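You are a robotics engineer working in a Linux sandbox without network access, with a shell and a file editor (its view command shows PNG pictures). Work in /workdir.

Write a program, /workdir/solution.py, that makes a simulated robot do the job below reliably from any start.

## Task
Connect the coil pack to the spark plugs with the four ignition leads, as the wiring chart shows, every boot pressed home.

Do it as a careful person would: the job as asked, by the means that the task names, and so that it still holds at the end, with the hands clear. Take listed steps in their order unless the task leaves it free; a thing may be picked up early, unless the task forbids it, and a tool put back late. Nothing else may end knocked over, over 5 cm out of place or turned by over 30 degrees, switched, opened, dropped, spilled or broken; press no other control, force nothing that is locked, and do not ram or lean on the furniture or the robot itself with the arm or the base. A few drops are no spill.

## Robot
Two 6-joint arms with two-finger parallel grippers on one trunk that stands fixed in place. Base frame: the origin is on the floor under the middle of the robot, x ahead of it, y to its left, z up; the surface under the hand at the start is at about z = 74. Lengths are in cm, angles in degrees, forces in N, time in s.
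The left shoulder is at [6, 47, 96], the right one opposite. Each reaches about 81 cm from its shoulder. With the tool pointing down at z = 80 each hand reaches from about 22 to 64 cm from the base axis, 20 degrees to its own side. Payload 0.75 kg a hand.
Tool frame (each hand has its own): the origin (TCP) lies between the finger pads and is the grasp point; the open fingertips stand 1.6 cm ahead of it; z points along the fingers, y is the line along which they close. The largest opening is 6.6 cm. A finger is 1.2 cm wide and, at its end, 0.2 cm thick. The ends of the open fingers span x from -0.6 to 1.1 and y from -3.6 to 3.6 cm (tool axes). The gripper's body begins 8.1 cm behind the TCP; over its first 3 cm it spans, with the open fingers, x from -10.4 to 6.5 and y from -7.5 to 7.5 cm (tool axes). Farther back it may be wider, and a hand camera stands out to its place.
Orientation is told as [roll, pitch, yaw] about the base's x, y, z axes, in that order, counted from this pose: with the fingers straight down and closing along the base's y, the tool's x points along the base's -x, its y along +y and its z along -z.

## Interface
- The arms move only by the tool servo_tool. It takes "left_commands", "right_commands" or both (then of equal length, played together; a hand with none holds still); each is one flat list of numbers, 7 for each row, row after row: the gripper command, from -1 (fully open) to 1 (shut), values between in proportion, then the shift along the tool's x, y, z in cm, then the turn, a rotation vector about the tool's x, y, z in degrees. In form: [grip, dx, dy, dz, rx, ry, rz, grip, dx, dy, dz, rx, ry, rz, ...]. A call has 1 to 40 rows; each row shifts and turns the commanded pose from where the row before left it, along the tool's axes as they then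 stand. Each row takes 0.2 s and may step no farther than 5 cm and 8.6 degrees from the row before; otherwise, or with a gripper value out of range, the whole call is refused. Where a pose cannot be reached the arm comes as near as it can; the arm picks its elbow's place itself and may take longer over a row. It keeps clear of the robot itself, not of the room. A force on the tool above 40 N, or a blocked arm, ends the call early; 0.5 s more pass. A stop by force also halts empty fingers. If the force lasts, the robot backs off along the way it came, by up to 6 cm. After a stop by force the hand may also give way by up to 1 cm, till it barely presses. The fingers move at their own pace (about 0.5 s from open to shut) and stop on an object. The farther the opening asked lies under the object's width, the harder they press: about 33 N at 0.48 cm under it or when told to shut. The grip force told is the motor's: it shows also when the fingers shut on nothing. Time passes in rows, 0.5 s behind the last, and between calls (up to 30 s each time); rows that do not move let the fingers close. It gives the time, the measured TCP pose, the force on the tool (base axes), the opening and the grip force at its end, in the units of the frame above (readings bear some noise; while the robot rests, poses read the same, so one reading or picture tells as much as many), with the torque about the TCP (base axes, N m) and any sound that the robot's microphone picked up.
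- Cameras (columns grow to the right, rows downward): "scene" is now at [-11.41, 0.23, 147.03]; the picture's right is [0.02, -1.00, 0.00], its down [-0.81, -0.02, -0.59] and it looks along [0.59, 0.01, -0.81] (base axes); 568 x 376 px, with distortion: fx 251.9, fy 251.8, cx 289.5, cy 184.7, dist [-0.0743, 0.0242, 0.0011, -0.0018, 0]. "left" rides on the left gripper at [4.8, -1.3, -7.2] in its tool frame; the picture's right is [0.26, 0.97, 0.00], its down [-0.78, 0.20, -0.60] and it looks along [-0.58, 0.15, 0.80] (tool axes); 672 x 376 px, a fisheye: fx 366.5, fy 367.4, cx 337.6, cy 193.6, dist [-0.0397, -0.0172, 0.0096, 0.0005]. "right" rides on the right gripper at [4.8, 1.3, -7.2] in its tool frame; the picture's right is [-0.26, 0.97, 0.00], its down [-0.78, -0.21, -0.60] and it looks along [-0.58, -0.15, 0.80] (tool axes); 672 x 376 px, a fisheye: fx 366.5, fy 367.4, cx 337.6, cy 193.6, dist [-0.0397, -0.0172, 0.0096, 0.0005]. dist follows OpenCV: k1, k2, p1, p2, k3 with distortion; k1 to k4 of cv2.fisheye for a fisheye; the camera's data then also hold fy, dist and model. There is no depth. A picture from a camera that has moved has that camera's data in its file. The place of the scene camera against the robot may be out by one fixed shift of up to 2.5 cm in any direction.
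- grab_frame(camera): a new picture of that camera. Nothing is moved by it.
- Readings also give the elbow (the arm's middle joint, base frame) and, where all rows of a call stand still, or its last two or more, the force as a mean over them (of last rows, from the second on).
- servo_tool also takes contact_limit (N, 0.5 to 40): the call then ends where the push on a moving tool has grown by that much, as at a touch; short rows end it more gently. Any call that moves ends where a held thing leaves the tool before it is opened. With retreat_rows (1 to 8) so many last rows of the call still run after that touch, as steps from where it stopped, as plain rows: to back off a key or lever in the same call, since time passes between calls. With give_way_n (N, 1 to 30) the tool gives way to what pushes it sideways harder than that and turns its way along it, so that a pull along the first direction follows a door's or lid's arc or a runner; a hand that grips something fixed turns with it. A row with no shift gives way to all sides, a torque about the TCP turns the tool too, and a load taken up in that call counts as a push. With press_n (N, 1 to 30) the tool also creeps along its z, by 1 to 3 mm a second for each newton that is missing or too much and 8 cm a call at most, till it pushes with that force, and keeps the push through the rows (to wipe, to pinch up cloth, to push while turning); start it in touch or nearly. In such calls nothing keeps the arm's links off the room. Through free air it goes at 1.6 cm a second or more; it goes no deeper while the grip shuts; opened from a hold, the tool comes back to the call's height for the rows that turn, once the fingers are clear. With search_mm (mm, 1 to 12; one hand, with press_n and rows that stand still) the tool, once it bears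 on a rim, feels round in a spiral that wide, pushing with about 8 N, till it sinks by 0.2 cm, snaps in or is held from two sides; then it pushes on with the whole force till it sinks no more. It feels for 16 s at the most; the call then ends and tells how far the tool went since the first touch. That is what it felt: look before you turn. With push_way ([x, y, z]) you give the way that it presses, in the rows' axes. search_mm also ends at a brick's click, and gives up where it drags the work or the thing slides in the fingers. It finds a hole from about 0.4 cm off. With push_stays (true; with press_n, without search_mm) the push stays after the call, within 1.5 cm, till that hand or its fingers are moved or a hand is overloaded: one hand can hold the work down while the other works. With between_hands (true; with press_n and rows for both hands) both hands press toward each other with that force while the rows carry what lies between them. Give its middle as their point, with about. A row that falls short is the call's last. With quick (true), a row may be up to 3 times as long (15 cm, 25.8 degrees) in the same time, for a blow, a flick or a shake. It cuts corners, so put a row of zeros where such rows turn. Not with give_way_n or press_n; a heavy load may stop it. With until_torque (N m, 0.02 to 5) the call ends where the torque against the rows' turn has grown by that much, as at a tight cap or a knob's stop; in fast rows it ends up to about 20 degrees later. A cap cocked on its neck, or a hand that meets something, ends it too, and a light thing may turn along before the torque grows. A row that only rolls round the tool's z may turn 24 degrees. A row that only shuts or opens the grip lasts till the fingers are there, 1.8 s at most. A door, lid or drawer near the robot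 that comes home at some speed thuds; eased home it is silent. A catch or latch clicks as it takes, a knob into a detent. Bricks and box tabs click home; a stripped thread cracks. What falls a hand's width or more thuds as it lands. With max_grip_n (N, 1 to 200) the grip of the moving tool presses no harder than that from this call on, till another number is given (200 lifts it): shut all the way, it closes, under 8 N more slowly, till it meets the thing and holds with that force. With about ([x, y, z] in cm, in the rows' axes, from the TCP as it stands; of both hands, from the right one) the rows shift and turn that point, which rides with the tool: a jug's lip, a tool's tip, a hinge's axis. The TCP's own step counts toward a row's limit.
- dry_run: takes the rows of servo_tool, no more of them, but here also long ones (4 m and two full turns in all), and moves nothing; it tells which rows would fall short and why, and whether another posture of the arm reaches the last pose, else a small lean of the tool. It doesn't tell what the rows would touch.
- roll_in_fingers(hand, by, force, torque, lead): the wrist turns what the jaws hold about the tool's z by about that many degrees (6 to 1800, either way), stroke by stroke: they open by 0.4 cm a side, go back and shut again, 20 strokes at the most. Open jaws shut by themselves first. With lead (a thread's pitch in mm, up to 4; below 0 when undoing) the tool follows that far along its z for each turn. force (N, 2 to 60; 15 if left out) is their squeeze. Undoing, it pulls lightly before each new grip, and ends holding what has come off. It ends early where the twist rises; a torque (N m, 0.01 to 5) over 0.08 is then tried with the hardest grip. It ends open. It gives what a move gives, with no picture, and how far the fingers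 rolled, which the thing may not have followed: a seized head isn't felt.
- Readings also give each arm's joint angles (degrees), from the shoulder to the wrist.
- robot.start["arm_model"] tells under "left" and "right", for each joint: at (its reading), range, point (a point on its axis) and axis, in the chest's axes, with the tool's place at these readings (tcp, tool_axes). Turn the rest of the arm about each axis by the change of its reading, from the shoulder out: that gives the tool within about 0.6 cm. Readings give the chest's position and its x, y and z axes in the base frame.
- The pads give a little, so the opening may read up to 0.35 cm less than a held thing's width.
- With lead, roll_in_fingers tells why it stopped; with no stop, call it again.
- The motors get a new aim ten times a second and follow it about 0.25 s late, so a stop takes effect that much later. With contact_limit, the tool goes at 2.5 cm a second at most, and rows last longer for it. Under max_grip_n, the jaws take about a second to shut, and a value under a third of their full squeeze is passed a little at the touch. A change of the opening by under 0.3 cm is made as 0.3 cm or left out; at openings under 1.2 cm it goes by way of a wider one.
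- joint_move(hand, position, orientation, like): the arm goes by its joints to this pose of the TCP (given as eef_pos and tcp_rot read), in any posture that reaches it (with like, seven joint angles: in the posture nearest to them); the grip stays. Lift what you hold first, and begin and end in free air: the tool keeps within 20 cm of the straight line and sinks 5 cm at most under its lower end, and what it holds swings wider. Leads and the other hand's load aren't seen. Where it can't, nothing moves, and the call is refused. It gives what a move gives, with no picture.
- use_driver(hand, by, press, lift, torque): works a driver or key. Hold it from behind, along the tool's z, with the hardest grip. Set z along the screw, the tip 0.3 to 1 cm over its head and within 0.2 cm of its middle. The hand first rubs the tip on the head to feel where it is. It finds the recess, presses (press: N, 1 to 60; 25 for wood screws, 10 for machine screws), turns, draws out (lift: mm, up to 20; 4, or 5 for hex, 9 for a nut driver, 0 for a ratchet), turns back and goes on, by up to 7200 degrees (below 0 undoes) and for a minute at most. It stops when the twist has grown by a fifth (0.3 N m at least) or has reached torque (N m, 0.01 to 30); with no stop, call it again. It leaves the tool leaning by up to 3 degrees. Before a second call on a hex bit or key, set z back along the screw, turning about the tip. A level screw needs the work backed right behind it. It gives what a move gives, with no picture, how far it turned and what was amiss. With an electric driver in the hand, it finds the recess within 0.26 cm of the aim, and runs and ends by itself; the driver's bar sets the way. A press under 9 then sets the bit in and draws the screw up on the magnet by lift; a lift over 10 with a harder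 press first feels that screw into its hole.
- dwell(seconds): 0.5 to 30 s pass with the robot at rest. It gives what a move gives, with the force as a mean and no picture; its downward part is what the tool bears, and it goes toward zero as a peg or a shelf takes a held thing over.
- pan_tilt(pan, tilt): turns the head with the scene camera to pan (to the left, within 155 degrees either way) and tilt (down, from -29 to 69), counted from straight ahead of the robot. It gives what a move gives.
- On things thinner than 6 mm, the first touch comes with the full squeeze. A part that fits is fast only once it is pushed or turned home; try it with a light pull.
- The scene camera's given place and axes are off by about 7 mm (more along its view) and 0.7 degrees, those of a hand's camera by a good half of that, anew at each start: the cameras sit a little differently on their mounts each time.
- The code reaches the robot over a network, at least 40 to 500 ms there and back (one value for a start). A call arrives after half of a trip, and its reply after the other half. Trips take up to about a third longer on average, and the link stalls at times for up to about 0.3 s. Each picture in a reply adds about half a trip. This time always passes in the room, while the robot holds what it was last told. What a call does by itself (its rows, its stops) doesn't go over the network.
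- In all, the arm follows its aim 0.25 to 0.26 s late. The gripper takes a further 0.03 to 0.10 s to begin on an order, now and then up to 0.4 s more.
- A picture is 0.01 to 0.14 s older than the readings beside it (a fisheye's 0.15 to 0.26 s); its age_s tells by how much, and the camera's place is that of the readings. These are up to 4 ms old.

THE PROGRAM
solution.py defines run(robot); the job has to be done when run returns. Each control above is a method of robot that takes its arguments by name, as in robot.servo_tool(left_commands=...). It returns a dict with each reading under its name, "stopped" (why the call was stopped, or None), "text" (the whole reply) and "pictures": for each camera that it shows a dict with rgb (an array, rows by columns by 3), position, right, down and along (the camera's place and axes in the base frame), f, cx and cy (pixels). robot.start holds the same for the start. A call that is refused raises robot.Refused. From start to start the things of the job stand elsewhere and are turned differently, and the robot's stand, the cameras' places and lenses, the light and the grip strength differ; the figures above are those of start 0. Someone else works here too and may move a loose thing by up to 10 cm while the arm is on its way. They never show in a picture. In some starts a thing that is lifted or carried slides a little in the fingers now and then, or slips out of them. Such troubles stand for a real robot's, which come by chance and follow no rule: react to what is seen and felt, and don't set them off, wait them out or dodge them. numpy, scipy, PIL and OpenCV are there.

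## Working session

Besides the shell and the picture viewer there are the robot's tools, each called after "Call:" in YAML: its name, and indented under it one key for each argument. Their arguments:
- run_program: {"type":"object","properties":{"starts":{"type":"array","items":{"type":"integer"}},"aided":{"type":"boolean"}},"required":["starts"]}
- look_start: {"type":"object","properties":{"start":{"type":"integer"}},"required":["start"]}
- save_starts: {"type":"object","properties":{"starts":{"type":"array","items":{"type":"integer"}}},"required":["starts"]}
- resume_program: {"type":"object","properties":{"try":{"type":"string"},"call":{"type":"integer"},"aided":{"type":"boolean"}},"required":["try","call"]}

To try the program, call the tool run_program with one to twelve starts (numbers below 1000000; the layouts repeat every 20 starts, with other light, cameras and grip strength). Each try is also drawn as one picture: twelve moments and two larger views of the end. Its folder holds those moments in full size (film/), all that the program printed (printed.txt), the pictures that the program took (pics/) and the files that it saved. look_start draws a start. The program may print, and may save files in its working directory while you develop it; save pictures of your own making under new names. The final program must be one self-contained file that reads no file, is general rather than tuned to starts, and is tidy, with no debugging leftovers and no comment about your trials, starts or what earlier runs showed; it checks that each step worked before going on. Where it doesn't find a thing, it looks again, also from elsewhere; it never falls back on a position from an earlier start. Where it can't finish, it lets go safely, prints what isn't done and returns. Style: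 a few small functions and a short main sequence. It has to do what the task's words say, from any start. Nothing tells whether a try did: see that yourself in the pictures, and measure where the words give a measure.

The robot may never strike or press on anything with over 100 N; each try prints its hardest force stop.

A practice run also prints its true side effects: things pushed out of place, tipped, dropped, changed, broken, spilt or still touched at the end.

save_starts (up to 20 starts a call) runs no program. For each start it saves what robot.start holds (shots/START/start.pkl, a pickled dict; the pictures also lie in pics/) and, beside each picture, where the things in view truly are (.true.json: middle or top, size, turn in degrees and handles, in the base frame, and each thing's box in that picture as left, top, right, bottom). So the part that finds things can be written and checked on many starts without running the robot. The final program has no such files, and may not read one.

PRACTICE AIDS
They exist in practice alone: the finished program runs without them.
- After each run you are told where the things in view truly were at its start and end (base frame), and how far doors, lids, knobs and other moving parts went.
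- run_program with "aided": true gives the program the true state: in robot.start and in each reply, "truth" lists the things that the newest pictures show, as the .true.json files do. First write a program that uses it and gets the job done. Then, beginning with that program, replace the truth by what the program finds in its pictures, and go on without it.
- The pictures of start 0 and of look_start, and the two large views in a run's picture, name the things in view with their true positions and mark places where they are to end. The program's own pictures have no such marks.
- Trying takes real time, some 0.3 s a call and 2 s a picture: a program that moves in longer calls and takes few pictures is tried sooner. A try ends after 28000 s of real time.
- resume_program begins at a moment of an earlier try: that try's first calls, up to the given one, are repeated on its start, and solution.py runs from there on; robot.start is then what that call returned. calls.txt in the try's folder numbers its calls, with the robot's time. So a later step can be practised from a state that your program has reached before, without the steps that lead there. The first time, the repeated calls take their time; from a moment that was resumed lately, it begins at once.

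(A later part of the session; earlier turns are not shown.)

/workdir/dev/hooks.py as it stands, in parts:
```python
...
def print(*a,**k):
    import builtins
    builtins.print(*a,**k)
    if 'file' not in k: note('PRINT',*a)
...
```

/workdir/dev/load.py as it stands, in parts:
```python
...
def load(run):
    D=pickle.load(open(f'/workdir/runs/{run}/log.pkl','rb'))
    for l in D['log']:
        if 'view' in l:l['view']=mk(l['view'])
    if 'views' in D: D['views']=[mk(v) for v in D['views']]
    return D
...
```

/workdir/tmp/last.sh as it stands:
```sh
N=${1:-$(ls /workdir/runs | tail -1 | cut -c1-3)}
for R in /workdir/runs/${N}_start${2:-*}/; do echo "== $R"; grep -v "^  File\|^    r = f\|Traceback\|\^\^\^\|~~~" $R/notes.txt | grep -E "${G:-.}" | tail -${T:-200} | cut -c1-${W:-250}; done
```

```bash
cd /workdir && cat src/50_hand.py; cat dev/part.sh dev/build.sh dev/hooks.py dev/full.py
```

```text
# ---------------------------------------------------------------- taking, carrying and plugging in a boot

def pinched(kind, tilt, depth):
    """A boot in the tool frame, held that deep with the fingers tilted toward its tip."""
    way = spin(1, -tilt)[:, 0]
    return Boot(kind, np.array([0.35, 0, depth]) + kind.grip * way, way)


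def placements(held, tip, way, step=5):
    """All the tool poses that give the held boot this tip and way."""
    def frame(axis):
        across = np.linalg.svd(axis[None])[2][1]
        return np.column_stack([axis, across, np.cross(axis, across)])

    R = frame(way) @ spin(0, np.arange(0, 360, step)) @ frame(held.way).T
    return pose(R, tip - R @ held.tip)


def backed(T, by):
    return T @ pose(np.eye(3), [0, 0, -by])


def lead_in(T):
    """The pose from which a hand comes in to hover at the pose T."""
    return shifted(T, 1.5 * UP - 6 * unit(T[..., :3, 2] * [1, 1, 0]))


def awkwardness(cell, arm, stages):
    """A cost for each of the candidates that pass through these stages (poses, opening); infinite if one cannot."""
    postures = [arm.solve(T) for T, _ in stages]
    ease = np.min([arm.ease(q) for q in postures], 0)
    cost, able = np.full(len(ease), np.inf), ease > 0
    if not able.any():
        return cost
    clear = np.min([cell.clearances(arm, q[able], opening) for q, (_, opening) in zip(postures, stages)], 0)
    faults = short(clear, [0.05, 1.6, 1.0]) ** 2 @ [30, 2, 3] + short(ease[able], 13) ** 2 / 30
    for mishap in cell.mishaps:
        off = inv(mishap) @ stages[0][0][able]
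        faults += 4 * (norm(off[:, :3, 3], axis=-1) < 9) * np.exp(-(norm(turn_of(off[:, :3, :3]), axis=-1) / 18) ** 2)
    cost[able] = np.where((clear > [-0.15, 0.5, -1]).all(-1), faults + 30 * short(clear[:, 2], 0.1), np.inf)
    return cost


def berth(cell, arm, held, hole, hanging=None):
    """The best tool pose with the held boot home in the hole, and its cost. What hangs beside it must find a footing."""
    T = placements(held, hole - held.kind.depth * UP, -UP)
    shut, loose = 2 * held.kind.radius, 2 * held.kind.radius + 0.9
    bowed, hover = T @ nudge([0, -3, 0, 0, 0, 0]), shifted(T, (held.kind.depth + 2.5) * UP)
    stages = [(T, loose), (bowed, loose), (backed(T, 6), loose), (hover, shut), (lead_in(hover), shut)]
    cost = awkwardness(cell, arm, stages) + 0.5 * (1 - T[:, :3, 2] @ arm.T[:3, 2])
    if hanging is not None:
        foot = apply(inv(cell.engine) @ T, hanging)[:, :2]
        from_wells = np.min([norm(foot - well[:2], axis=-1) for well in WELLS.values()], 0)
        crowded = short(cell.from_leads(apply(T, hanging) + 4 * UP, 7), 5.5)
        cost += np.minimum((short([4, 12.5], np.abs(foot)) ** 2).sum(-1) + short(from_wells, 3) ** 2 + crowded ** 2, 10)
    return T[cost.argmin()], cost.min()


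def lay_at(cell, arm, held, middles, ways, rise, costs=0):
    """The best tool pose that lays what is held in one of these places, coming from above, and its cost."""
    T = np.array([placements(held, middle + held.kind.grip * way, way, 10) for middle, way in zip(middles, ways)])
    cost = (10 * T[..., 2, 1] ** 2 + np.reshape(costs, (-1, 1))).ravel()
    T, loose = T.reshape(-1, 4, 4), 2 * held.kind.radius + 0.9
    cost += awkwardness(cell, arm, [(T, loose), (shifted(T, rise * UP), loose)])
    return T[cost.argmin()], cost.min()


def lay_by(cell, arm, held, plugged=None):
    """The best tool pose that lays what is held in a free lane on the table, and its cost.
    If the lead's other end is a plugged boot, the lane lies within the cable's reach."""
    if plugged is None:
        x, y, heading = grid((33, 37), np.arange(24, 49, 4) * arm.sign, (165, 180, 195)).T
    else:
        heading = np.arange(100, 161, 15) * arm.sign
        x, y, _ = (plugged.tip + 19 * spin(2, heading)[..., 0]).T
    middles, ways = np.column_stack([x, y, np.full(len(x), TABLE + 1.8)]), spin(2, heading)[..., 0]
    lanes = middles[:, None] - ways[:, None] * np.linspace(-7, 2 if plugged else 22, 8)[:, None] + 2 * UP
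    crowded = (short(np.minimum(cell.from_things(lanes), cell.from_leads(lanes, 10)), 9) ** 2).mean(-1)
    freest = np.argsort(crowded)[:4]
    return lay_at(cell, arm, held, middles[freest], ways[freest], 5 if plugged else 21, 0.3 * crowded[freest])


def approach(T, boot):
    """The way from a grasp back to where the hand comes from."""
    z = T[..., :3, 2]
    return unit(0.6 * UP - unit(z - boot.way * dot(z, boot.way)))


@dataclass(eq=False)
class Grasp:
    arm: Arm
    boot: Boot
    T: np.ndarray
    held: Boot
    cost: float


def plan_grasp(cell, arm, boot, tilts, onward, sink):
    """The grasp of a boot that best suits its place, a push down by sink, and the pose that onward finds for it."""
    kind, best = boot.kind, Grasp(arm, boot, None, None, np.inf)
    for tilt, depth in itertools.product(tilts or kind.tilts, (0.7, 1.2)):
        held = pinched(kind, tilt, depth)
        T = placements(held, boot.tip, boot.way)
        shifts = [k * approach(T, boot) for k in (0, 1.5, 3.5, 6)] + [-sink * UP] * (sink > 0)
        cell.mind(aimed_at=boot)
        cost = awkwardness(cell, arm, [(shifted(T, shift), 2 * kind.radius + 1.4) for shift in shifts])
        cost += kind.cost + 0.02 * abs(tilt - kind.tilts[0]) + 3 * (depth - 0.7) + 3 * T[:, 2, 1] ** 2
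        if cost.min() < best.cost:
            cell.mind(carried=boot)
            total = cost.min() + (onward(cell, arm, held)[1] if onward else 0)
            best = min(best, Grasp(arm, boot, T[cost.argmin()], held, total), key=lambda grasp: grasp.cost)
    cell.mind()
    return best


def best_grasp(cell, arms, boots, onward=None, tilts=None, sink=0):
    """The best grasp of any of the boots by any of the arms; None if there is none."""
    options = [plan_grasp(cell, arm, boot, tilts, onward, sink) for arm in arms for boot in boots]
    return min((grasp for grasp in options if np.isfinite(grasp.cost)), key=lambda grasp: grasp.cost, default=None)


def look_again(cell, arm, boot):
    """The boot as the hand finds it from close by, or None if it is not where it was."""
    view = cell.look(arm, anchor=False)
    ray = unit(boot.middle - view.eye)

    def prior(tips, ways):
        return -0.3 * ((tips - boot.kind.grip * ways - boot.middle) @ ray) ** 2 - 8 * ((ways - boot.way) @ ray) ** 2

    found = fit_boot([view, view], boot, 0.35, 5, prior)
    return found if found.score > 0.4 and norm(found.middle - boot.middle) < 1.2 else None


def take(cell, grasp):
    """Closes the fingers on the boot."""
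    if grasp is None:
        raise Trouble("no hand can get at the lead")
    arm, boot, kind = grasp.arm, grasp.boot, grasp.boot.kind
    back = approach(grasp.T, boot)
    arm.opening = 2 * kind.radius + 1.4
    cell.rest(cell.other(arm))
    cell.travel(arm, arm.solve(shifted(grasp.T, 6 * back)))
    found = look_again(cell, arm, boot)
    if found is None:
        raise Trouble(f"the {kind.name} is no longer where it was")
    shift = found.middle - boot.middle
    T = shifted(grasp.T, shift - UP * min(shift[2], 0) * (abs(boot.way[2]) < 0.5))
    arm.line(shifted(T, 2.5 * back), step=1.5)
    arm.settle(np.zeros(3), T[:3, 3] + 2.2 * back, T[:3, :3], 0.4)
    arm.line(shifted(T, 0.8 * back), step=0.8)
    arm.settle(np.zeros(3), T[:3, 3] + 0.6 * back, T[:3, :3], 0.2, tries=4)
    arm.settle(np.zeros(3), T[:3, 3], T[:3, :3], 0.13, tries=5)
    arm.fingers(0)
    check_grip(arm, kind)
    arm.trail, arm.snapped = [arm.q], False


def check_grip(arm, kind):
    if not 1.2 * kind.radius - 0.2 < arm.read("width") < 2 * kind.radius + 0.3:
        raise Trouble(f"the {arm.side} hand does not hold the {kind.name} properly")


def let_go(cell, arm, opening):
    """Opens the fingers and draws the hand back."""
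    arm.relax()
    arm.fingers(opening)
    arm.trail = None
    T = arm.T
    ways = unit(-T[:3, 2] + np.outer([0.15, 0.6, 2], UP))
    paths = [arm.solve(shifted(T, np.outer(np.arange(1, 8, 1.3), way))) for way in ways]
    merits = [min(arm.ease(q).min(), -2) + min(cell.clearances(arm, q[2:], opening)[:, :2].min(), 0.5) for q in paths]
    arm.follow(paths[np.argmax(merits)], contact_limit=33)


def hoist(cell, arm, held):
    """Lifts a loose lead till it hangs free."""
    T = arm.T
    dip, inward = np.cross(T[:3, :3] @ held.way, -UP), unit((arm.shoulder - T[:3, 3]) * [1, 1, 0])
    moves = [(angle * dip, rise * UP + k * inward) for angle, rise in ((15, 25), (35, 23), (0, 27), (25, 15))
             for k in (0, 4, 8)]
    stages = [np.array([pose(turn(share * r) @ T[:3, :3], T[:3, 3] + share * shift) for r, shift in moves])
              for share in (0.4, 0.7, 1)]
    cost = awkwardness(cell, arm, [(stage, 2 * held.kind.radius) for stage in stages]) + 0.3 * np.arange(len(moves))
    arm.line(stages[-1][cost.argmin()], step=1.5)
    check_grip(arm, held.kind)


def dangling(cell, held, aside):
    """A cost for the tool poses in which a lead that hangs from the held boot would drag on something."""
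    def strain(T):
        bend = apply(T, held.at(held.kind.length + 11) + aside)
        tail = bend[..., None, :] - np.outer(np.arange(0, 25, 4), UP)
        return (short(np.minimum(cell.from_room(tail), cell.from_leads(tail)), 2.5) ** 2).sum(-1)
    return strain


def tethered(held, plugged):
    """A cost for the tool poses that stretch a plugged lead, or lift its end so high that it may hook other cables."""
    def strain(T):
        tip = apply(T, held.tip)
        return short(25, norm(tip - plugged.middle, axis=-1)) ** 2 + short(TABLE + 14, tip[..., 2]) ** 2
    return strain


def bring(cell, arm, held, T, strain):
    """Moves what is held to a tool pose."""
    load = np.vstack([held.points()[::2], held.at(held.kind.length + np.arange(1, 5))])
    cell.travel(arm, arm.solve(T), load=load, strain=strain)
    check_grip(arm, held.kind)


def carry(cell, arm, held, hole, strain=None, hanging=None):
    """Brings the held boot upright over the hole, fingers first."""
    T, cost = berth(cell, arm, held, hole, hanging)
    if np.isinf(cost):
        raise Trouble(f"the {arm.side} hand has no room to plug in the {held.kind.name}")
    T = shifted(T, (held.kind.depth + 2.5) * UP)
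    bring(cell, arm, held, lead_in(T), strain)
    arm.line(T, step=1.2)


def measure(cell, arm, held, hole):
    """The boot's pose in the fingers, as seen by this hand and from two sides by the other."""
    guess, y = held.moved(arm.T), arm.T[:3, 1]
    guess.squash = np.eye(3) - np.outer(y, y) * short(arm.read("width") / (2 * held.kind.radius - 0.15), 1)
    targets = np.vstack([guess.at(np.linspace(0, held.kind.depth + 0.3, 4)), hole + 0.5 * UP])
    views = cell.watch([cell.other(arm)], targets, 2, 21, 12, [cell.look(arm)])
    found = max((fit_boot(views, guess, *doubt) for doubt in ((0.15, 3), (0.5, 12))), key=lambda boot: boot.score)
    return found.moved(inv(arm.T))


def lean(arm, held):
    """The rotation vector that stands the held boot on its tip."""
    return np.degrees(np.cross(arm.T[:3, :3] @ held.way, -UP))


def sunk(arm, held, hole):
    return (hole - apply(arm.T, held.tip))[2]


def enter(arm, held, hole):
    """Lowers the tip into the hole in small steps. Tells whether it went in."""
    R, stalls = turn(lean(arm, held)) @ arm.T[:3, :3], 0
    arm.settle(held.tip, hole + 0.35 * UP, R, 0.08)
    for _ in range(14):
        off = apply(arm.T, held.tip) - hole
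        step = 0.45 if off[2] < -0.4 else 0.22 if norm(off[:2]) < 0.1 or off[2] < -0.2 else 0
        arm.correct(held.tip, hole + (off[2] - step) * UP, R)
        depth = sunk(arm, held, hole)
        stalls = stalls + 1 if step and depth + off[2] < 0.06 and depth > -0.2 else 0
        if stalls == 2 or depth > min(0.55 * held.kind.depth, 1.6):
            break
    arm.press(7, arm.aim[:3, :3], circle=0.2)
    return sunk(arm, held, hole) > 0.45


def press_home(arm, held, hole):
    """Presses harder and harder till the boot snaps in."""
    if held.kind is BLACK:
        arm.trail = None  # it stands in its well by itself, so there is no need to take it back
    R = arm.read_pose()[:3, :3]
    for force in (13, 17, 20, 23, 26, 28, 30):
        if arm.snapped or sunk(arm, held, hole) > held.kind.depth + 0.6:
            break
        arm.press(force, R, twist=4)
    if not arm.snapped and sunk(arm, held, hole) < held.kind.depth - 0.1:
        raise Trouble(f"the {held.kind.name} does not snap in")
    arm.press(13, R, twist=1)


def plug_in(cell, arm, held, hole):
    """Lines up the held boot, which hovers over the hole, and presses it home."""
    for _ in range(6):
        found = measure(cell, arm, held, hole)
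        if found.score < 0.3:
            continue
        surprise, held = norm(found.tip - held.tip) + 8 * norm(found.way - held.way), found
        R = turn(lean(arm, held)) @ arm.T[:3, :3]
        home = arm.solve(pose(R, hole - held.kind.depth * UP - R @ held.tip))
        if arm.ease(home) < -3 or cell.clearances(arm, home[None], 2 * held.kind.radius)[0, 1] < 0.2:
            carry(cell, arm, held, hole)
            continue
        arm.line(pose(R, hole + 1.3 * UP - R @ held.tip), step=0.8)
        check_grip(arm, held.kind)
        if surprise > 1.1:
            continue
        if enter(arm, held, hole):
            return press_home(arm, held, hole)
        arm.relax()
        arm.line(shifted(arm.T, 2 * UP), step=0.8)
    raise Trouble(f"the {held.kind.name} does not go into its hole")
cd /workdir; (echo "RUN,CALL,WELL,STEPS=$1"; cat dev/part.py) > dev/_p.py; sh dev/build.sh _p
cd /workdir; cat src/[1-9]*.py dev/spy.py dev/hooks.py dev/$1.py > solution.py; cd tmp; python -c "exec(open('../solution.py').read())"
def bs(b): return 'None' if b is None else f"{b.kind.name.split()[1]} {b.tip.round(1)} {b.way} s{b.score:.2f}"
def ls(l): return f"[{bs(l.black)} -> {bs(l.grey)} n{len(l.cable)} top{l.cable[:,2].max():.0f}]"
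def hd(arm,T): z=T[:3,2];return f"head {np.degrees(np.arctan2(z[1],z[0])):.0f} pitch {-np.degrees(np.arcsin(z[2])):.0f} q{arm.solve(T).round()}"
def tr(kind,near):
    B=[b for b in truth_boots(G['robot'].truth) if b[0] in kind.name]
    if not B:return ''
    k,c,d=min(B,key=lambda b:norm(b[1]-near));return f"true {c+d*(3.5 if kind is BLACK else 2)-near} {d}"
g=globals()
def mark(cell): STATES[cell.robot.n]=state(cell);dump(cell)
class Cap(Exception): pass
def cap(cell):
    if cell.robot.time>CAP: raise Cap()
CAP=2400
def before(name,f):
    h=g[name]
    def w(*a,**k): f(*a,**k);return h(*a,**k)
    g[name]=w
def print(*a,**k):
    import builtins
    builtins.print(*a,**k)
    if 'file' not in k: note('PRINT',*a)
before('advance',lambda cell,well,stuck:(note('STEP',well,stuck,sorted(cell.home)),mark(cell),cap(cell)))
wrap(g,'find_chart',lambda r,cell:note('wiring',cell.wiring,len(VIEWS),'engine',cell.engine[:2,3],'chart',cell.chart[:2,3],turn_of(cell.chart[:3,:3])[2].round()))
wrap(g,'survey',lambda r,cell,arm,*a:([note(' survey',len(VIEWS),ls(l),pinned(l,r)) for l in r],keep('survey',leads=r,upto=len(VIEWS))))
wrap(g,'plan_grasp',lambda r,cell,arm,boot,*a:note(' plan',arm.side,boot.kind.name.split()[1],'%.1f'%r.cost,'' if r.T is None else hd(arm,r.T)+f" {r.held.way} {r.held.middle[2]:.1f}"))
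wrap(g,'look_again',lambda r,cell,arm,boot:(note(' again',len(VIEWS),None if r is None else f"{r.middle-boot.middle} {r.way-boot.way} {r.score:.2f}"),keep('again',boots=[boot,r],upto=len(VIEWS))))
wrap(g,'take',lambda r,cell,grasp:note(' took',grasp.arm.T[:3,3]-grasp.T[:3,3],'w',grasp.arm.read('width'),grasp.arm.read('grasp_force')))
wrap(g,'carry',lambda r,cell,arm,held,hole,*a,**k:note(' carried',hd(arm,arm.T),apply(arm.T,held.tip)-hole,'w',arm.read('width')))
wrap(g,'measure',lambda r,cell,arm,held,hole:(note(' measured',len(VIEWS),r.tip-held.tip,r.way-held.way,'%.2f'%r.score,'at',apply(arm.T,r.tip)-hole,arm.T[:3,:3]@r.way,tr(held.kind,hole)),keep('measure',boots=[r.moved(arm.T)],hole=hole,upto=len(VIEWS))))
wrap(g,'enter',lambda r,arm,held,hole:note(' entered',r,apply(arm.T,held.tip)-hole,arm.T[:3,:3]@held.way,arm.read('contact_force'),tr(held.kind,hole)))
wrap(g,'press_home',lambda r,arm,held,hole:note(' pressed',held.kind.name.split()[1],G['F'][-2],apply(arm.T,held.tip)-hole,arm.T[:3,:3]@held.way,arm.read('contact_force'),tr(held.kind,hole)))
wrap(g,'in_hole',lambda r,views,kind,hole:note(' in_hole',kind.name.split()[1],len(VIEWS),f"{r.tip-hole} {r.way} {r.score:.2f}"))
wrap(g,'inspect',lambda r,cell,*a:([note(' inspected',w,len(VIEWS),ls(l)) for w,l in cell.fitted.items() if cell.wiring[w] not in cell.home],keep('inspect',leads=list(cell.fitted.values()),upto=len(VIEWS))))
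before('move_lead',lambda *a:note(' MOVE_LEAD'))
before('move_end',lambda *a:note(' MOVE_END'))
wrap(g,'hoist',lambda r,cell,arm,held:note(' hoisted',arm.T[:3,3],arm.T[:3,:3]@held.way,hd(arm,arm.T)))
wrap(Arm,'press',lambda r,arm,force,*a,**k:G.__setitem__('F',G.get('F',[])[-7:]+[force]))
def _routed(r,cell,arm,goal,load=None,strain=None):
    if r is None: note('  route none',arm.side);return
    c=cell.clearances(arm,r,arm.opening,load).min(0);T=arm.tool(r)
    if load is not None or c[2]<0.8: note('  route',arm.side,len(r),'clear',c,'ease %.0f'%arm.ease(r).min(),'strain %.1f'%(strain(T).max() if strain else 0),'top %.0f'%T[:,2,3].max(),'roll',T[:,2,1].min().round(1),T[:,2,1].max().round(1))
wrap(Cell,'route',_routed)
_init=Cell.__init__
def _cell(self,robot): _init(self,robot);G['cell']=self
Cell.__init__=_cell

before('untwist',lambda *a:note(' UNTWIST'))
wrap(g,'caught',lambda r,*a:r and note(' CAUGHT'))
def chart_true(): return [(t['centre'],t['yaw'],t['tilt']) for t in G['robot'].truth or [] if 'chart' in t['name']]
SHEET=[]
def _bore(r,arm,T,seconds=0):
    cell=G['cell'];v=cell.look(arm,anchor=False);SHEET.append(255*(v.rgb[::-1,::-1][100:330,150:520]/255)**.7)
    note(' bear',arm.T[:3,3]-T[:3,3],arm.read('contact_force'),arm.read('width'),chart_true())
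    ims=SHEET+[SHEET[0]*0]*(-len(SHEET)%4);cv2.imwrite('sheet.png',np.vstack([np.hstack(ims[i:i+4]) for i in range(0,len(ims),4)])[...,::-1].astype(np.uint8))
wrap(g,'bear',_bore)
_run=run
def run(robot):
    try: _run(Spy(robot));note('END',sorted(G['cell'].home))
    except Cap: note('CAP',sorted(G['cell'].home))
    except Exception: note('CRASH',traceback.format_exc()[-1200:])
    dump(G['cell'])
```

```bash
cd /workdir && cat src/10_geometry.py | head -120; grep -n "CHART" src/20_engine.py; cat dev/part.py dev/load.py; ls runs | tail -20
```

```text
"""Connects the coil pack to the spark plugs as the wiring chart shows.

Lengths are in cm, angles in degrees, forces in N. Poses are 4 x 4 matrices in the base frame.
"""
import itertools
from contextlib import suppress
from dataclasses import dataclass, field
from functools import cached_property, lru_cache, partial

import cv2
import numpy as np
from numpy.linalg import inv, norm
from scipy.optimize import least_squares, linear_sum_assignment
from scipy.spatial import cKDTree
from scipy.spatial.transform import Rotation

TABLE = 74.0
UP = np.array([0.0, 0.0, 1.0])
TOOL_DOWN = np.diag([-1.0, 1.0, -1.0])


class Trouble(Exception):
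    """A step did not work out."""


# ---------------------------------------------------------------- geometry

def unit(v):
    return np.asarray(v, float) / (norm(v, axis=-1, keepdims=True) + 1e-12)


def dot(a, b):
    return (a * b).sum(-1, keepdims=True)


def transposed(R):
    return np.swapaxes(R, -1, -2)


def spin(axis, angle):
    """The rotation about the x, y or z axis (0, 1, 2). Like most helpers here, it also takes whole arrays."""
    c, s = np.cos(np.radians(angle)), np.sin(np.radians(angle))
    i, j = (axis + 1) % 3, (axis + 2) % 3
    R = np.zeros(np.shape(angle) + (3, 3))
    R[..., axis, axis], R[..., i, i], R[..., j, j], R[..., j, i], R[..., i, j] = 1, c, c, s, -s
    return R


def turn(vector):
    return cv2.Rodrigues(np.radians(np.asarray(vector, float)))[0]


def turn_of(R):
    return Rotation.from_matrix(R).as_rotvec(degrees=True)


def pose(R, p):
    T = np.zeros(np.broadcast_shapes(np.shape(R)[:-2], np.shape(p)[:-1]) + (4, 4))
    T[..., :3, :3], T[..., :3, 3], T[..., 3, 3] = R, p, 1
    return T


def nudge(d):
    """The pose made of a rotation vector and a shift."""
    return pose(turn(d[:3]), d[3:6])


def gap(A, B):
    """The rotation vector and shift that lead from pose A to pose B, in A's axes."""
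    D = inv(A) @ B
    return np.r_[turn_of(D[:3, :3]), D[:3, 3]]


def shifted(T, by):
    return pose(T[..., :3, :3], T[..., :3, 3] + by)


def apply(T, points):
    shift = T[..., :3, 3] if T.ndim == 2 or np.ndim(points) == 1 else T[..., None, :3, 3]
    return np.asarray(points, float) @ transposed(T[..., :3, :3]) + shift


def between(A, B, step):
    """Evenly spaced poses on the straight way from A to B, without A."""
    d = gap(A, B)
    n = int(max(1, np.ceil(norm(d[3:]) / step), np.ceil(norm(d[:3]) / 6)))
    return np.array([A @ nudge(d * k / n) for k in range(1, n + 1)])


def grid(*axes):
    return np.stack(np.meshgrid(*axes, indexing="ij"), -1).reshape(-1, len(axes)).astype(float)


def box_distance(points, boxes):
    """Each point's distance from the nearest box, negative inside."""
    distance, xyz = np.inf, np.moveaxis(points, -1, 0).astype(np.float32, order="C")
    for low, high in np.float32(boxes):
        outside = np.array([np.maximum(a - x, x - b) for a, x, b in zip(low, xyz, high)])
        distance = np.minimum(distance, norm(np.maximum(outside, 0), axis=0) + np.minimum(outside.max(0), 0))
    return distance


def short(have, want):
    """How far a measure falls short of what is wanted."""
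    return np.maximum(np.subtract(want, have), 0)


def best_apart(points, scores, spacing, count):
    """The indices of the best points that keep the spacing from each other."""
    scores, chosen = np.array(scores, float), []
    while len(chosen) < count and np.isfinite(scores).any():
        chosen.append(scores.argmax())
        scores[norm(points - points[chosen[-1]], axis=-1) < spacing] = -np.inf
    return chosen


# ---------------------------------------------------------------- cameras

class View:
    """A picture together with the lens and the pose of the camera that took it."""
150:CHART_HALF, CHART_LEAN = 21, 28
151:CHART_BOX = np.array([[[0, -CHART_HALF, 0], [8, CHART_HALF, 30]]])
152:CHART_DOTS = np.array([[0, 9.25 - 8.3 * i, 20.0] for i in range(4)] + [[0, 5.3 - 5.85 * i, 6.3] for i in range(4)])
157:    return pose(spin(2, yaw) @ spin(1, CHART_LEAN), np.stack([x, y, TABLE + 0 * x], -1))
181:        dots = apply(chart_pose(x), CHART_DOTS)[..., None, :, :]
194:        line = np.linspace(CHART_DOTS[i] - stub, CHART_DOTS[4 + j] + stub, 40)

def run(robot):
    robot=Spy(robot)
    try:
        if RUN: cell=restore(robot,RUN,CALL)
        else:
            cell=Cell(robot)
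            for step in (find_engine, calibrate_arms, find_chart): step(cell)
        for k in range(STEPS):
            if WELL in cell.home: break
            attempt(cell,advance,WELL,False)
        note('END',sorted(cell.home))
    except Cap: note('CAP')
    except Exception: note('CRASH',traceback.format_exc()[-1200:])
    dump(G['cell'])
import pickle,time,glob,sys,os
exec(''.join(open(f).read() for f in sorted(glob.glob('/workdir/src/[1-8]*.py'))))
np.set_printoptions(linewidth=200,suppress=True,precision=2)
def mk(d):
    v=View.__new__(View);v.__dict__.update(d);v.rgb=(cv2.imdecode(v.rgb,1) if v.rgb.ndim<3 else v.rgb).astype(np.float32);v.depth=v.depth.astype(np.float32) if hasattr(v,'depth') else None;return v
def load(run):
    D=pickle.load(open(f'/workdir/runs/{run}/log.pkl','rb'))
    for l in D['log']:
        if 'view' in l:l['view']=mk(l['view'])
    if 'views' in D: D['views']=[mk(v) for v in D['views']]
    return D
def save(name,im): cv2.imwrite(name,np.clip(im,0,255).astype(np.uint8)[...,::-1])
def gam(im,g=.6): return 255*(np.clip(im,0,255)/255)**g
def ortho(v,o,a,b,ra,rb,res,g=.6,lines=1):
    u=np.arange(ra[0]*res,ra[1]*res+1)/res;w=np.arange(rb[0]*res,rb[1]*res+1)/res
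    im=np.ascontiguousarray(gam(sample(v.rgb,v.pixels(o+u[None,:,None]*a+w[:,None,None]*b)),g)).astype(np.uint8)
    if lines:
        for i in range(int(np.ceil(ra[0])),int(ra[1])+1):
            for j in range(int(np.ceil(rb[0])),int(rb[1])+1):
                if i%lines==0 and j%lines==0: cv2.circle(im,(int((i-ra[0])*res),int((j-rb[0])*res)),2 if i==0 or j==0 else 1,(0,255,0) if i%5 and j%5 else (255,0,0),-1)
    return im
def tile(ims,cols):
    H=max(i.shape[0] for i in ims)+2;W=max(i.shape[1] for i in ims)+2
    ims=[np.pad(i,((0,H-i.shape[0]),(0,W-i.shape[1]),(0,0))) for i in ims]
    while len(ims)%cols: ims.append(np.zeros_like(ims[0]))
    return np.vstack([np.hstack(ims[i:i+cols]) for i in range(0,len(ims),cols)])
def tboots(truth):
    out=[]
    for t in truth:
        if 'boot' in t['name']:
            a,b=np.radians([t['yaw']+90,t['tilt']]);d=-np.array([np.cos(a)*np.sin(b),np.sin(a)*np.sin(b),np.cos(b)])
            if abs(t['tilt']-90)<20 and d[0]>0: d=d*[-1,-1,1]
            out.append(('black' if 'black' in t['name'] else 'grey',np.array(t['centre']),d))
    return out
S16=[0,6,9,11,14,15,17,18,19,4,8,13]
def prep(v,T,op,E,other=None):
    v.depth=np.full(v.size[::-1]//4,999,np.float32);v.block(T,finger_boxes(op,20));v.block(E,ENGINE_BOXES)
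    if other is not None: v.block(other[0],np.vstack([HAND_BOXES,finger_boxes(other[1],12)]))
    return v
def drawboot(im,v,b,c=(255,255,0)):
    s=unit(np.cross(b.way,b.middle-v.eye))
    for t0,t1,r in b.kind.sections:
        cv2.polylines(im,[(v.pixels(np.array([b.at(t0)+r*s,b.at(t1)+r*s,b.at(t1)-r*s,b.at(t0)-r*s]))*16).astype(np.int32)],True,c,1,cv2.LINE_AA,4)
def pic(v,boots=(),cables=(),cloud=(),g=.6):
    im=np.ascontiguousarray(gam(v.rgb,g)).astype(np.uint8)
    for b in boots:drawboot(im,v,b)
    for k,c in enumerate(cables):cv2.polylines(im,[(v.pixels(c)*16).astype(np.int32)],False,[(255,0,0),(0,255,0),(255,0,255),(255,128,0)][k%4],1,cv2.LINE_AA,4)
    if len(cloud):
        for p in v.pixels(cloud):cv2.circle(im,tuple(p.astype(int).tolist()),1,(255,255,255),-1)
    return np.ascontiguousarray(im[::-1,::-1]) if v.fisheye else im

def unplain(x):
    if isinstance(x, dict) and 'boot' in x: return Boot(BLACK if x['boot'] else PIECE if x.get('piece') else GREY, x['tip'], x['way'], x['score'], x['squash'])
    if isinstance(x, dict) and 'lead' in x: return Lead(*map(unplain, x['lead']))
    if isinstance(x, list): return [unplain(y) for y in x]
    if isinstance(x, dict): return {k: unplain(v) for k, v in x.items()}
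    return x
class Fake:
    class Refused(Exception): pass
def cellat(run,call=None,n=None):
    """the cell as at the last STEP up to call, with the arms as at call n"""
    D=load(run);r=Fake();r.start=D['start'];cell=Cell(r)
    S=D['states'][max(k for k in D['states'] if k<=call)]
    cell.engine,cell.chart=S['engine'],S['chart'];cell.fitted=unplain(S['fitted']);cell.loose={a:unplain(S['loose'][a.side]) for a in cell.arms}
    cell.home=S['extra'];cell.wiring=S['wiring'];cell.mishaps=S['mishaps']
    for a,e in zip(cell.arms,S['errors']):
        a.errors=e;s=[s for s in D['sent'] if s['side']==a.side and s['n']<=(n or call)][-1];setq(a,s['read'],s['w'])
    cell.mind();return cell,D
def setq(a,read,w=WIDEST):
    T=a.tool(read);a.reading={a.side+'_eef_pos':T[:3,3],a.side+'_tcp_rot':Rotation.from_matrix(T[:3,:3]@TOOL_DOWN).as_euler('xyz',degrees=True),a.side+'_width':w};a.aim=T;a.opening=w if w>2 else 0
def hd(arm,T): z=T[:3,2];return f"head {np.degrees(np.arctan2(z[1],z[0])):.0f} pitch {-np.degrees(np.arcsin(z[2])):.0f} q{arm.solve(T).round()}"
032_start3
033_start19
034_start19
035_start0
035_start13
035_start19
035_start4
035_start6
035_start9
036_start13
037_start13
038_start13
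039_start13
040_start13
041_start13
042_start6
043_start6
044_start6
045_start6
046_start13
```

```bash
cd /workdir && W=220 G='bear|CAUGHT|STEP|PRINT|wiring|END' sh tmp/last.sh 046; ls runs/046*; ls shots/13 shots/4 shots/13/pics; python - <<'E'
import json
for s in (4,13):
    t=json.load(open(f'shots/{s}/pics/000_scene.true.json'))
    for x in (t if isinstance(t,list) else t['things']):
        if 'chart' in x['name'] or 'engine' in x['name']: print(s,x)
E
```

```text
== /workdir/runs/046_start13/
#58 t0 c1 STEP 2 False []
#98 t192 c17  CAUGHT
#105 t204 c17  bear [-0.02  0.02 -0.19] [8.9, -2.1, -3.8] 6.6 [([70.7, 8.4, 87.4], -91.0, 1)]
#111 t209 c17  bear [-0.19 -0.02 -0.38] [11.7, -4.5, -5.5] 6.6 [([70.9, 8.3, 87.4], -90.0, 1)]
#117 t214 c17  bear [ 0.01  0.24 -0.1 ] [7.0, -0.9, 0.7] 6.6 [([70.9, 8.3, 87.4], -90.0, 1)]
#124 t234 c17  bear [-0.07  0.04 -0.1 ] [3.7, -2.0, 0.7] 1.09 [([68.3, 7.0, 87.5], -99.0, 1)]
#132 t248 c18  bear [-0.26  0.01 -0.09] [6.0, -3.6, -0.5] 0.59 [([67.9, 7.6, 87.5], -98.0, 1)]
#140 t263 c18  bear [ 0.01  0.07 -0.08] [2.7, -1.1, -0.4] 0.59 [([68.0, 7.7, 87.5], -98.0, 1)]
#147 t277 c18  bear [0.21 0.34 0.17] [-0.4, -0.2, -1.1] 0.59 [([67.4, 10.5, 87.6], -97.0, 1)]
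#154 t290 c18  bear [-0.02  0.05 -0.1 ] [4.7, 0.3, -1.1] 0.59 [([68.8, 2.3, 87.3], -91.0, 0)]
#161 t303 c18  bear [ 0.04 -0.23  0.15] [0.9, -0.1, -2.2] 0.59 [([68.8, 2.3, 87.3], -91.0, 0)]
#168 t317 c18  bear [-0.05  0.27 -0.08] [2.2, -0.8, -0.3] 0.59 [([68.8, 2.3, 87.3], -91.0, 0)]
#175 t330 c19  bear [-0.18 -0.38  0.08] [-0.3, 1.2, -1.0] 0.59 [([68.8, 2.3, 87.3], -91.0, 0)]
#182 t343 c19  bear [ 0.04  0.18 -0.08] [4.5, -0.5, -1.6] 0.59 [([68.8, 2.3, 87.3], -91.0, 0)]
#187 t355 c19  bear [-0.23 -0.01 -0.11] [7.6, -1.2, -1.5] 0.59 [([68.8, 2.3, 87.3], -91.0, 0)]
#192 t366 c19  bear [ 0.15 -0.01 -0.12] [-7.8, 1.8, 8.0] 0.59 [([68.8, 2.3, 87.3], -91.0, 0)]
#199 t379 c19  bear [ 0.18 -0.17  0.23] [2.1, -1.6, -0.7] 0.59 [([68.8, 2.3, 87.3], -91.0, 0)]
#205 t392 c20  bear [-0.03 -0.02 -0.09] [3.5, -0.8, -0.2] 0.59 [([68.8, 2.3, 87.3], -91.0, 0)]
#217 t421 c20 wiring {'1': 'B', '2': 'D', '3': 'C', '4': 'A'} 31 engine [48.17  4.97] chart [59.28  2.45] -2.0
#217 t421 c20 STEP 2 False []
#278 t562 c41 END ['2']
calls.txt
film
film.png
log.pkl
notes.txt
pics
printed.txt
sheet.png
solution.py
shots/13:
pics
start.pkl

shots/13/pics:
000_left.json
000_left.png
000_left.true.json
000_right.json
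000_right.png
000_right.true.json
000_scene.json
000_scene.png
000_scene.true.json

shots/4:
pics
start.pkl
13 {'name': 'wiring chart', 'centre': [69.9, 8.8, 87.4], 'size': [42.0, 19.3, 26.5], 'yaw': -90.0, 'tilt': 1, 'foot_top_z': [74.0, 100.8], 'box': [236, 62, 356, 152]}
```

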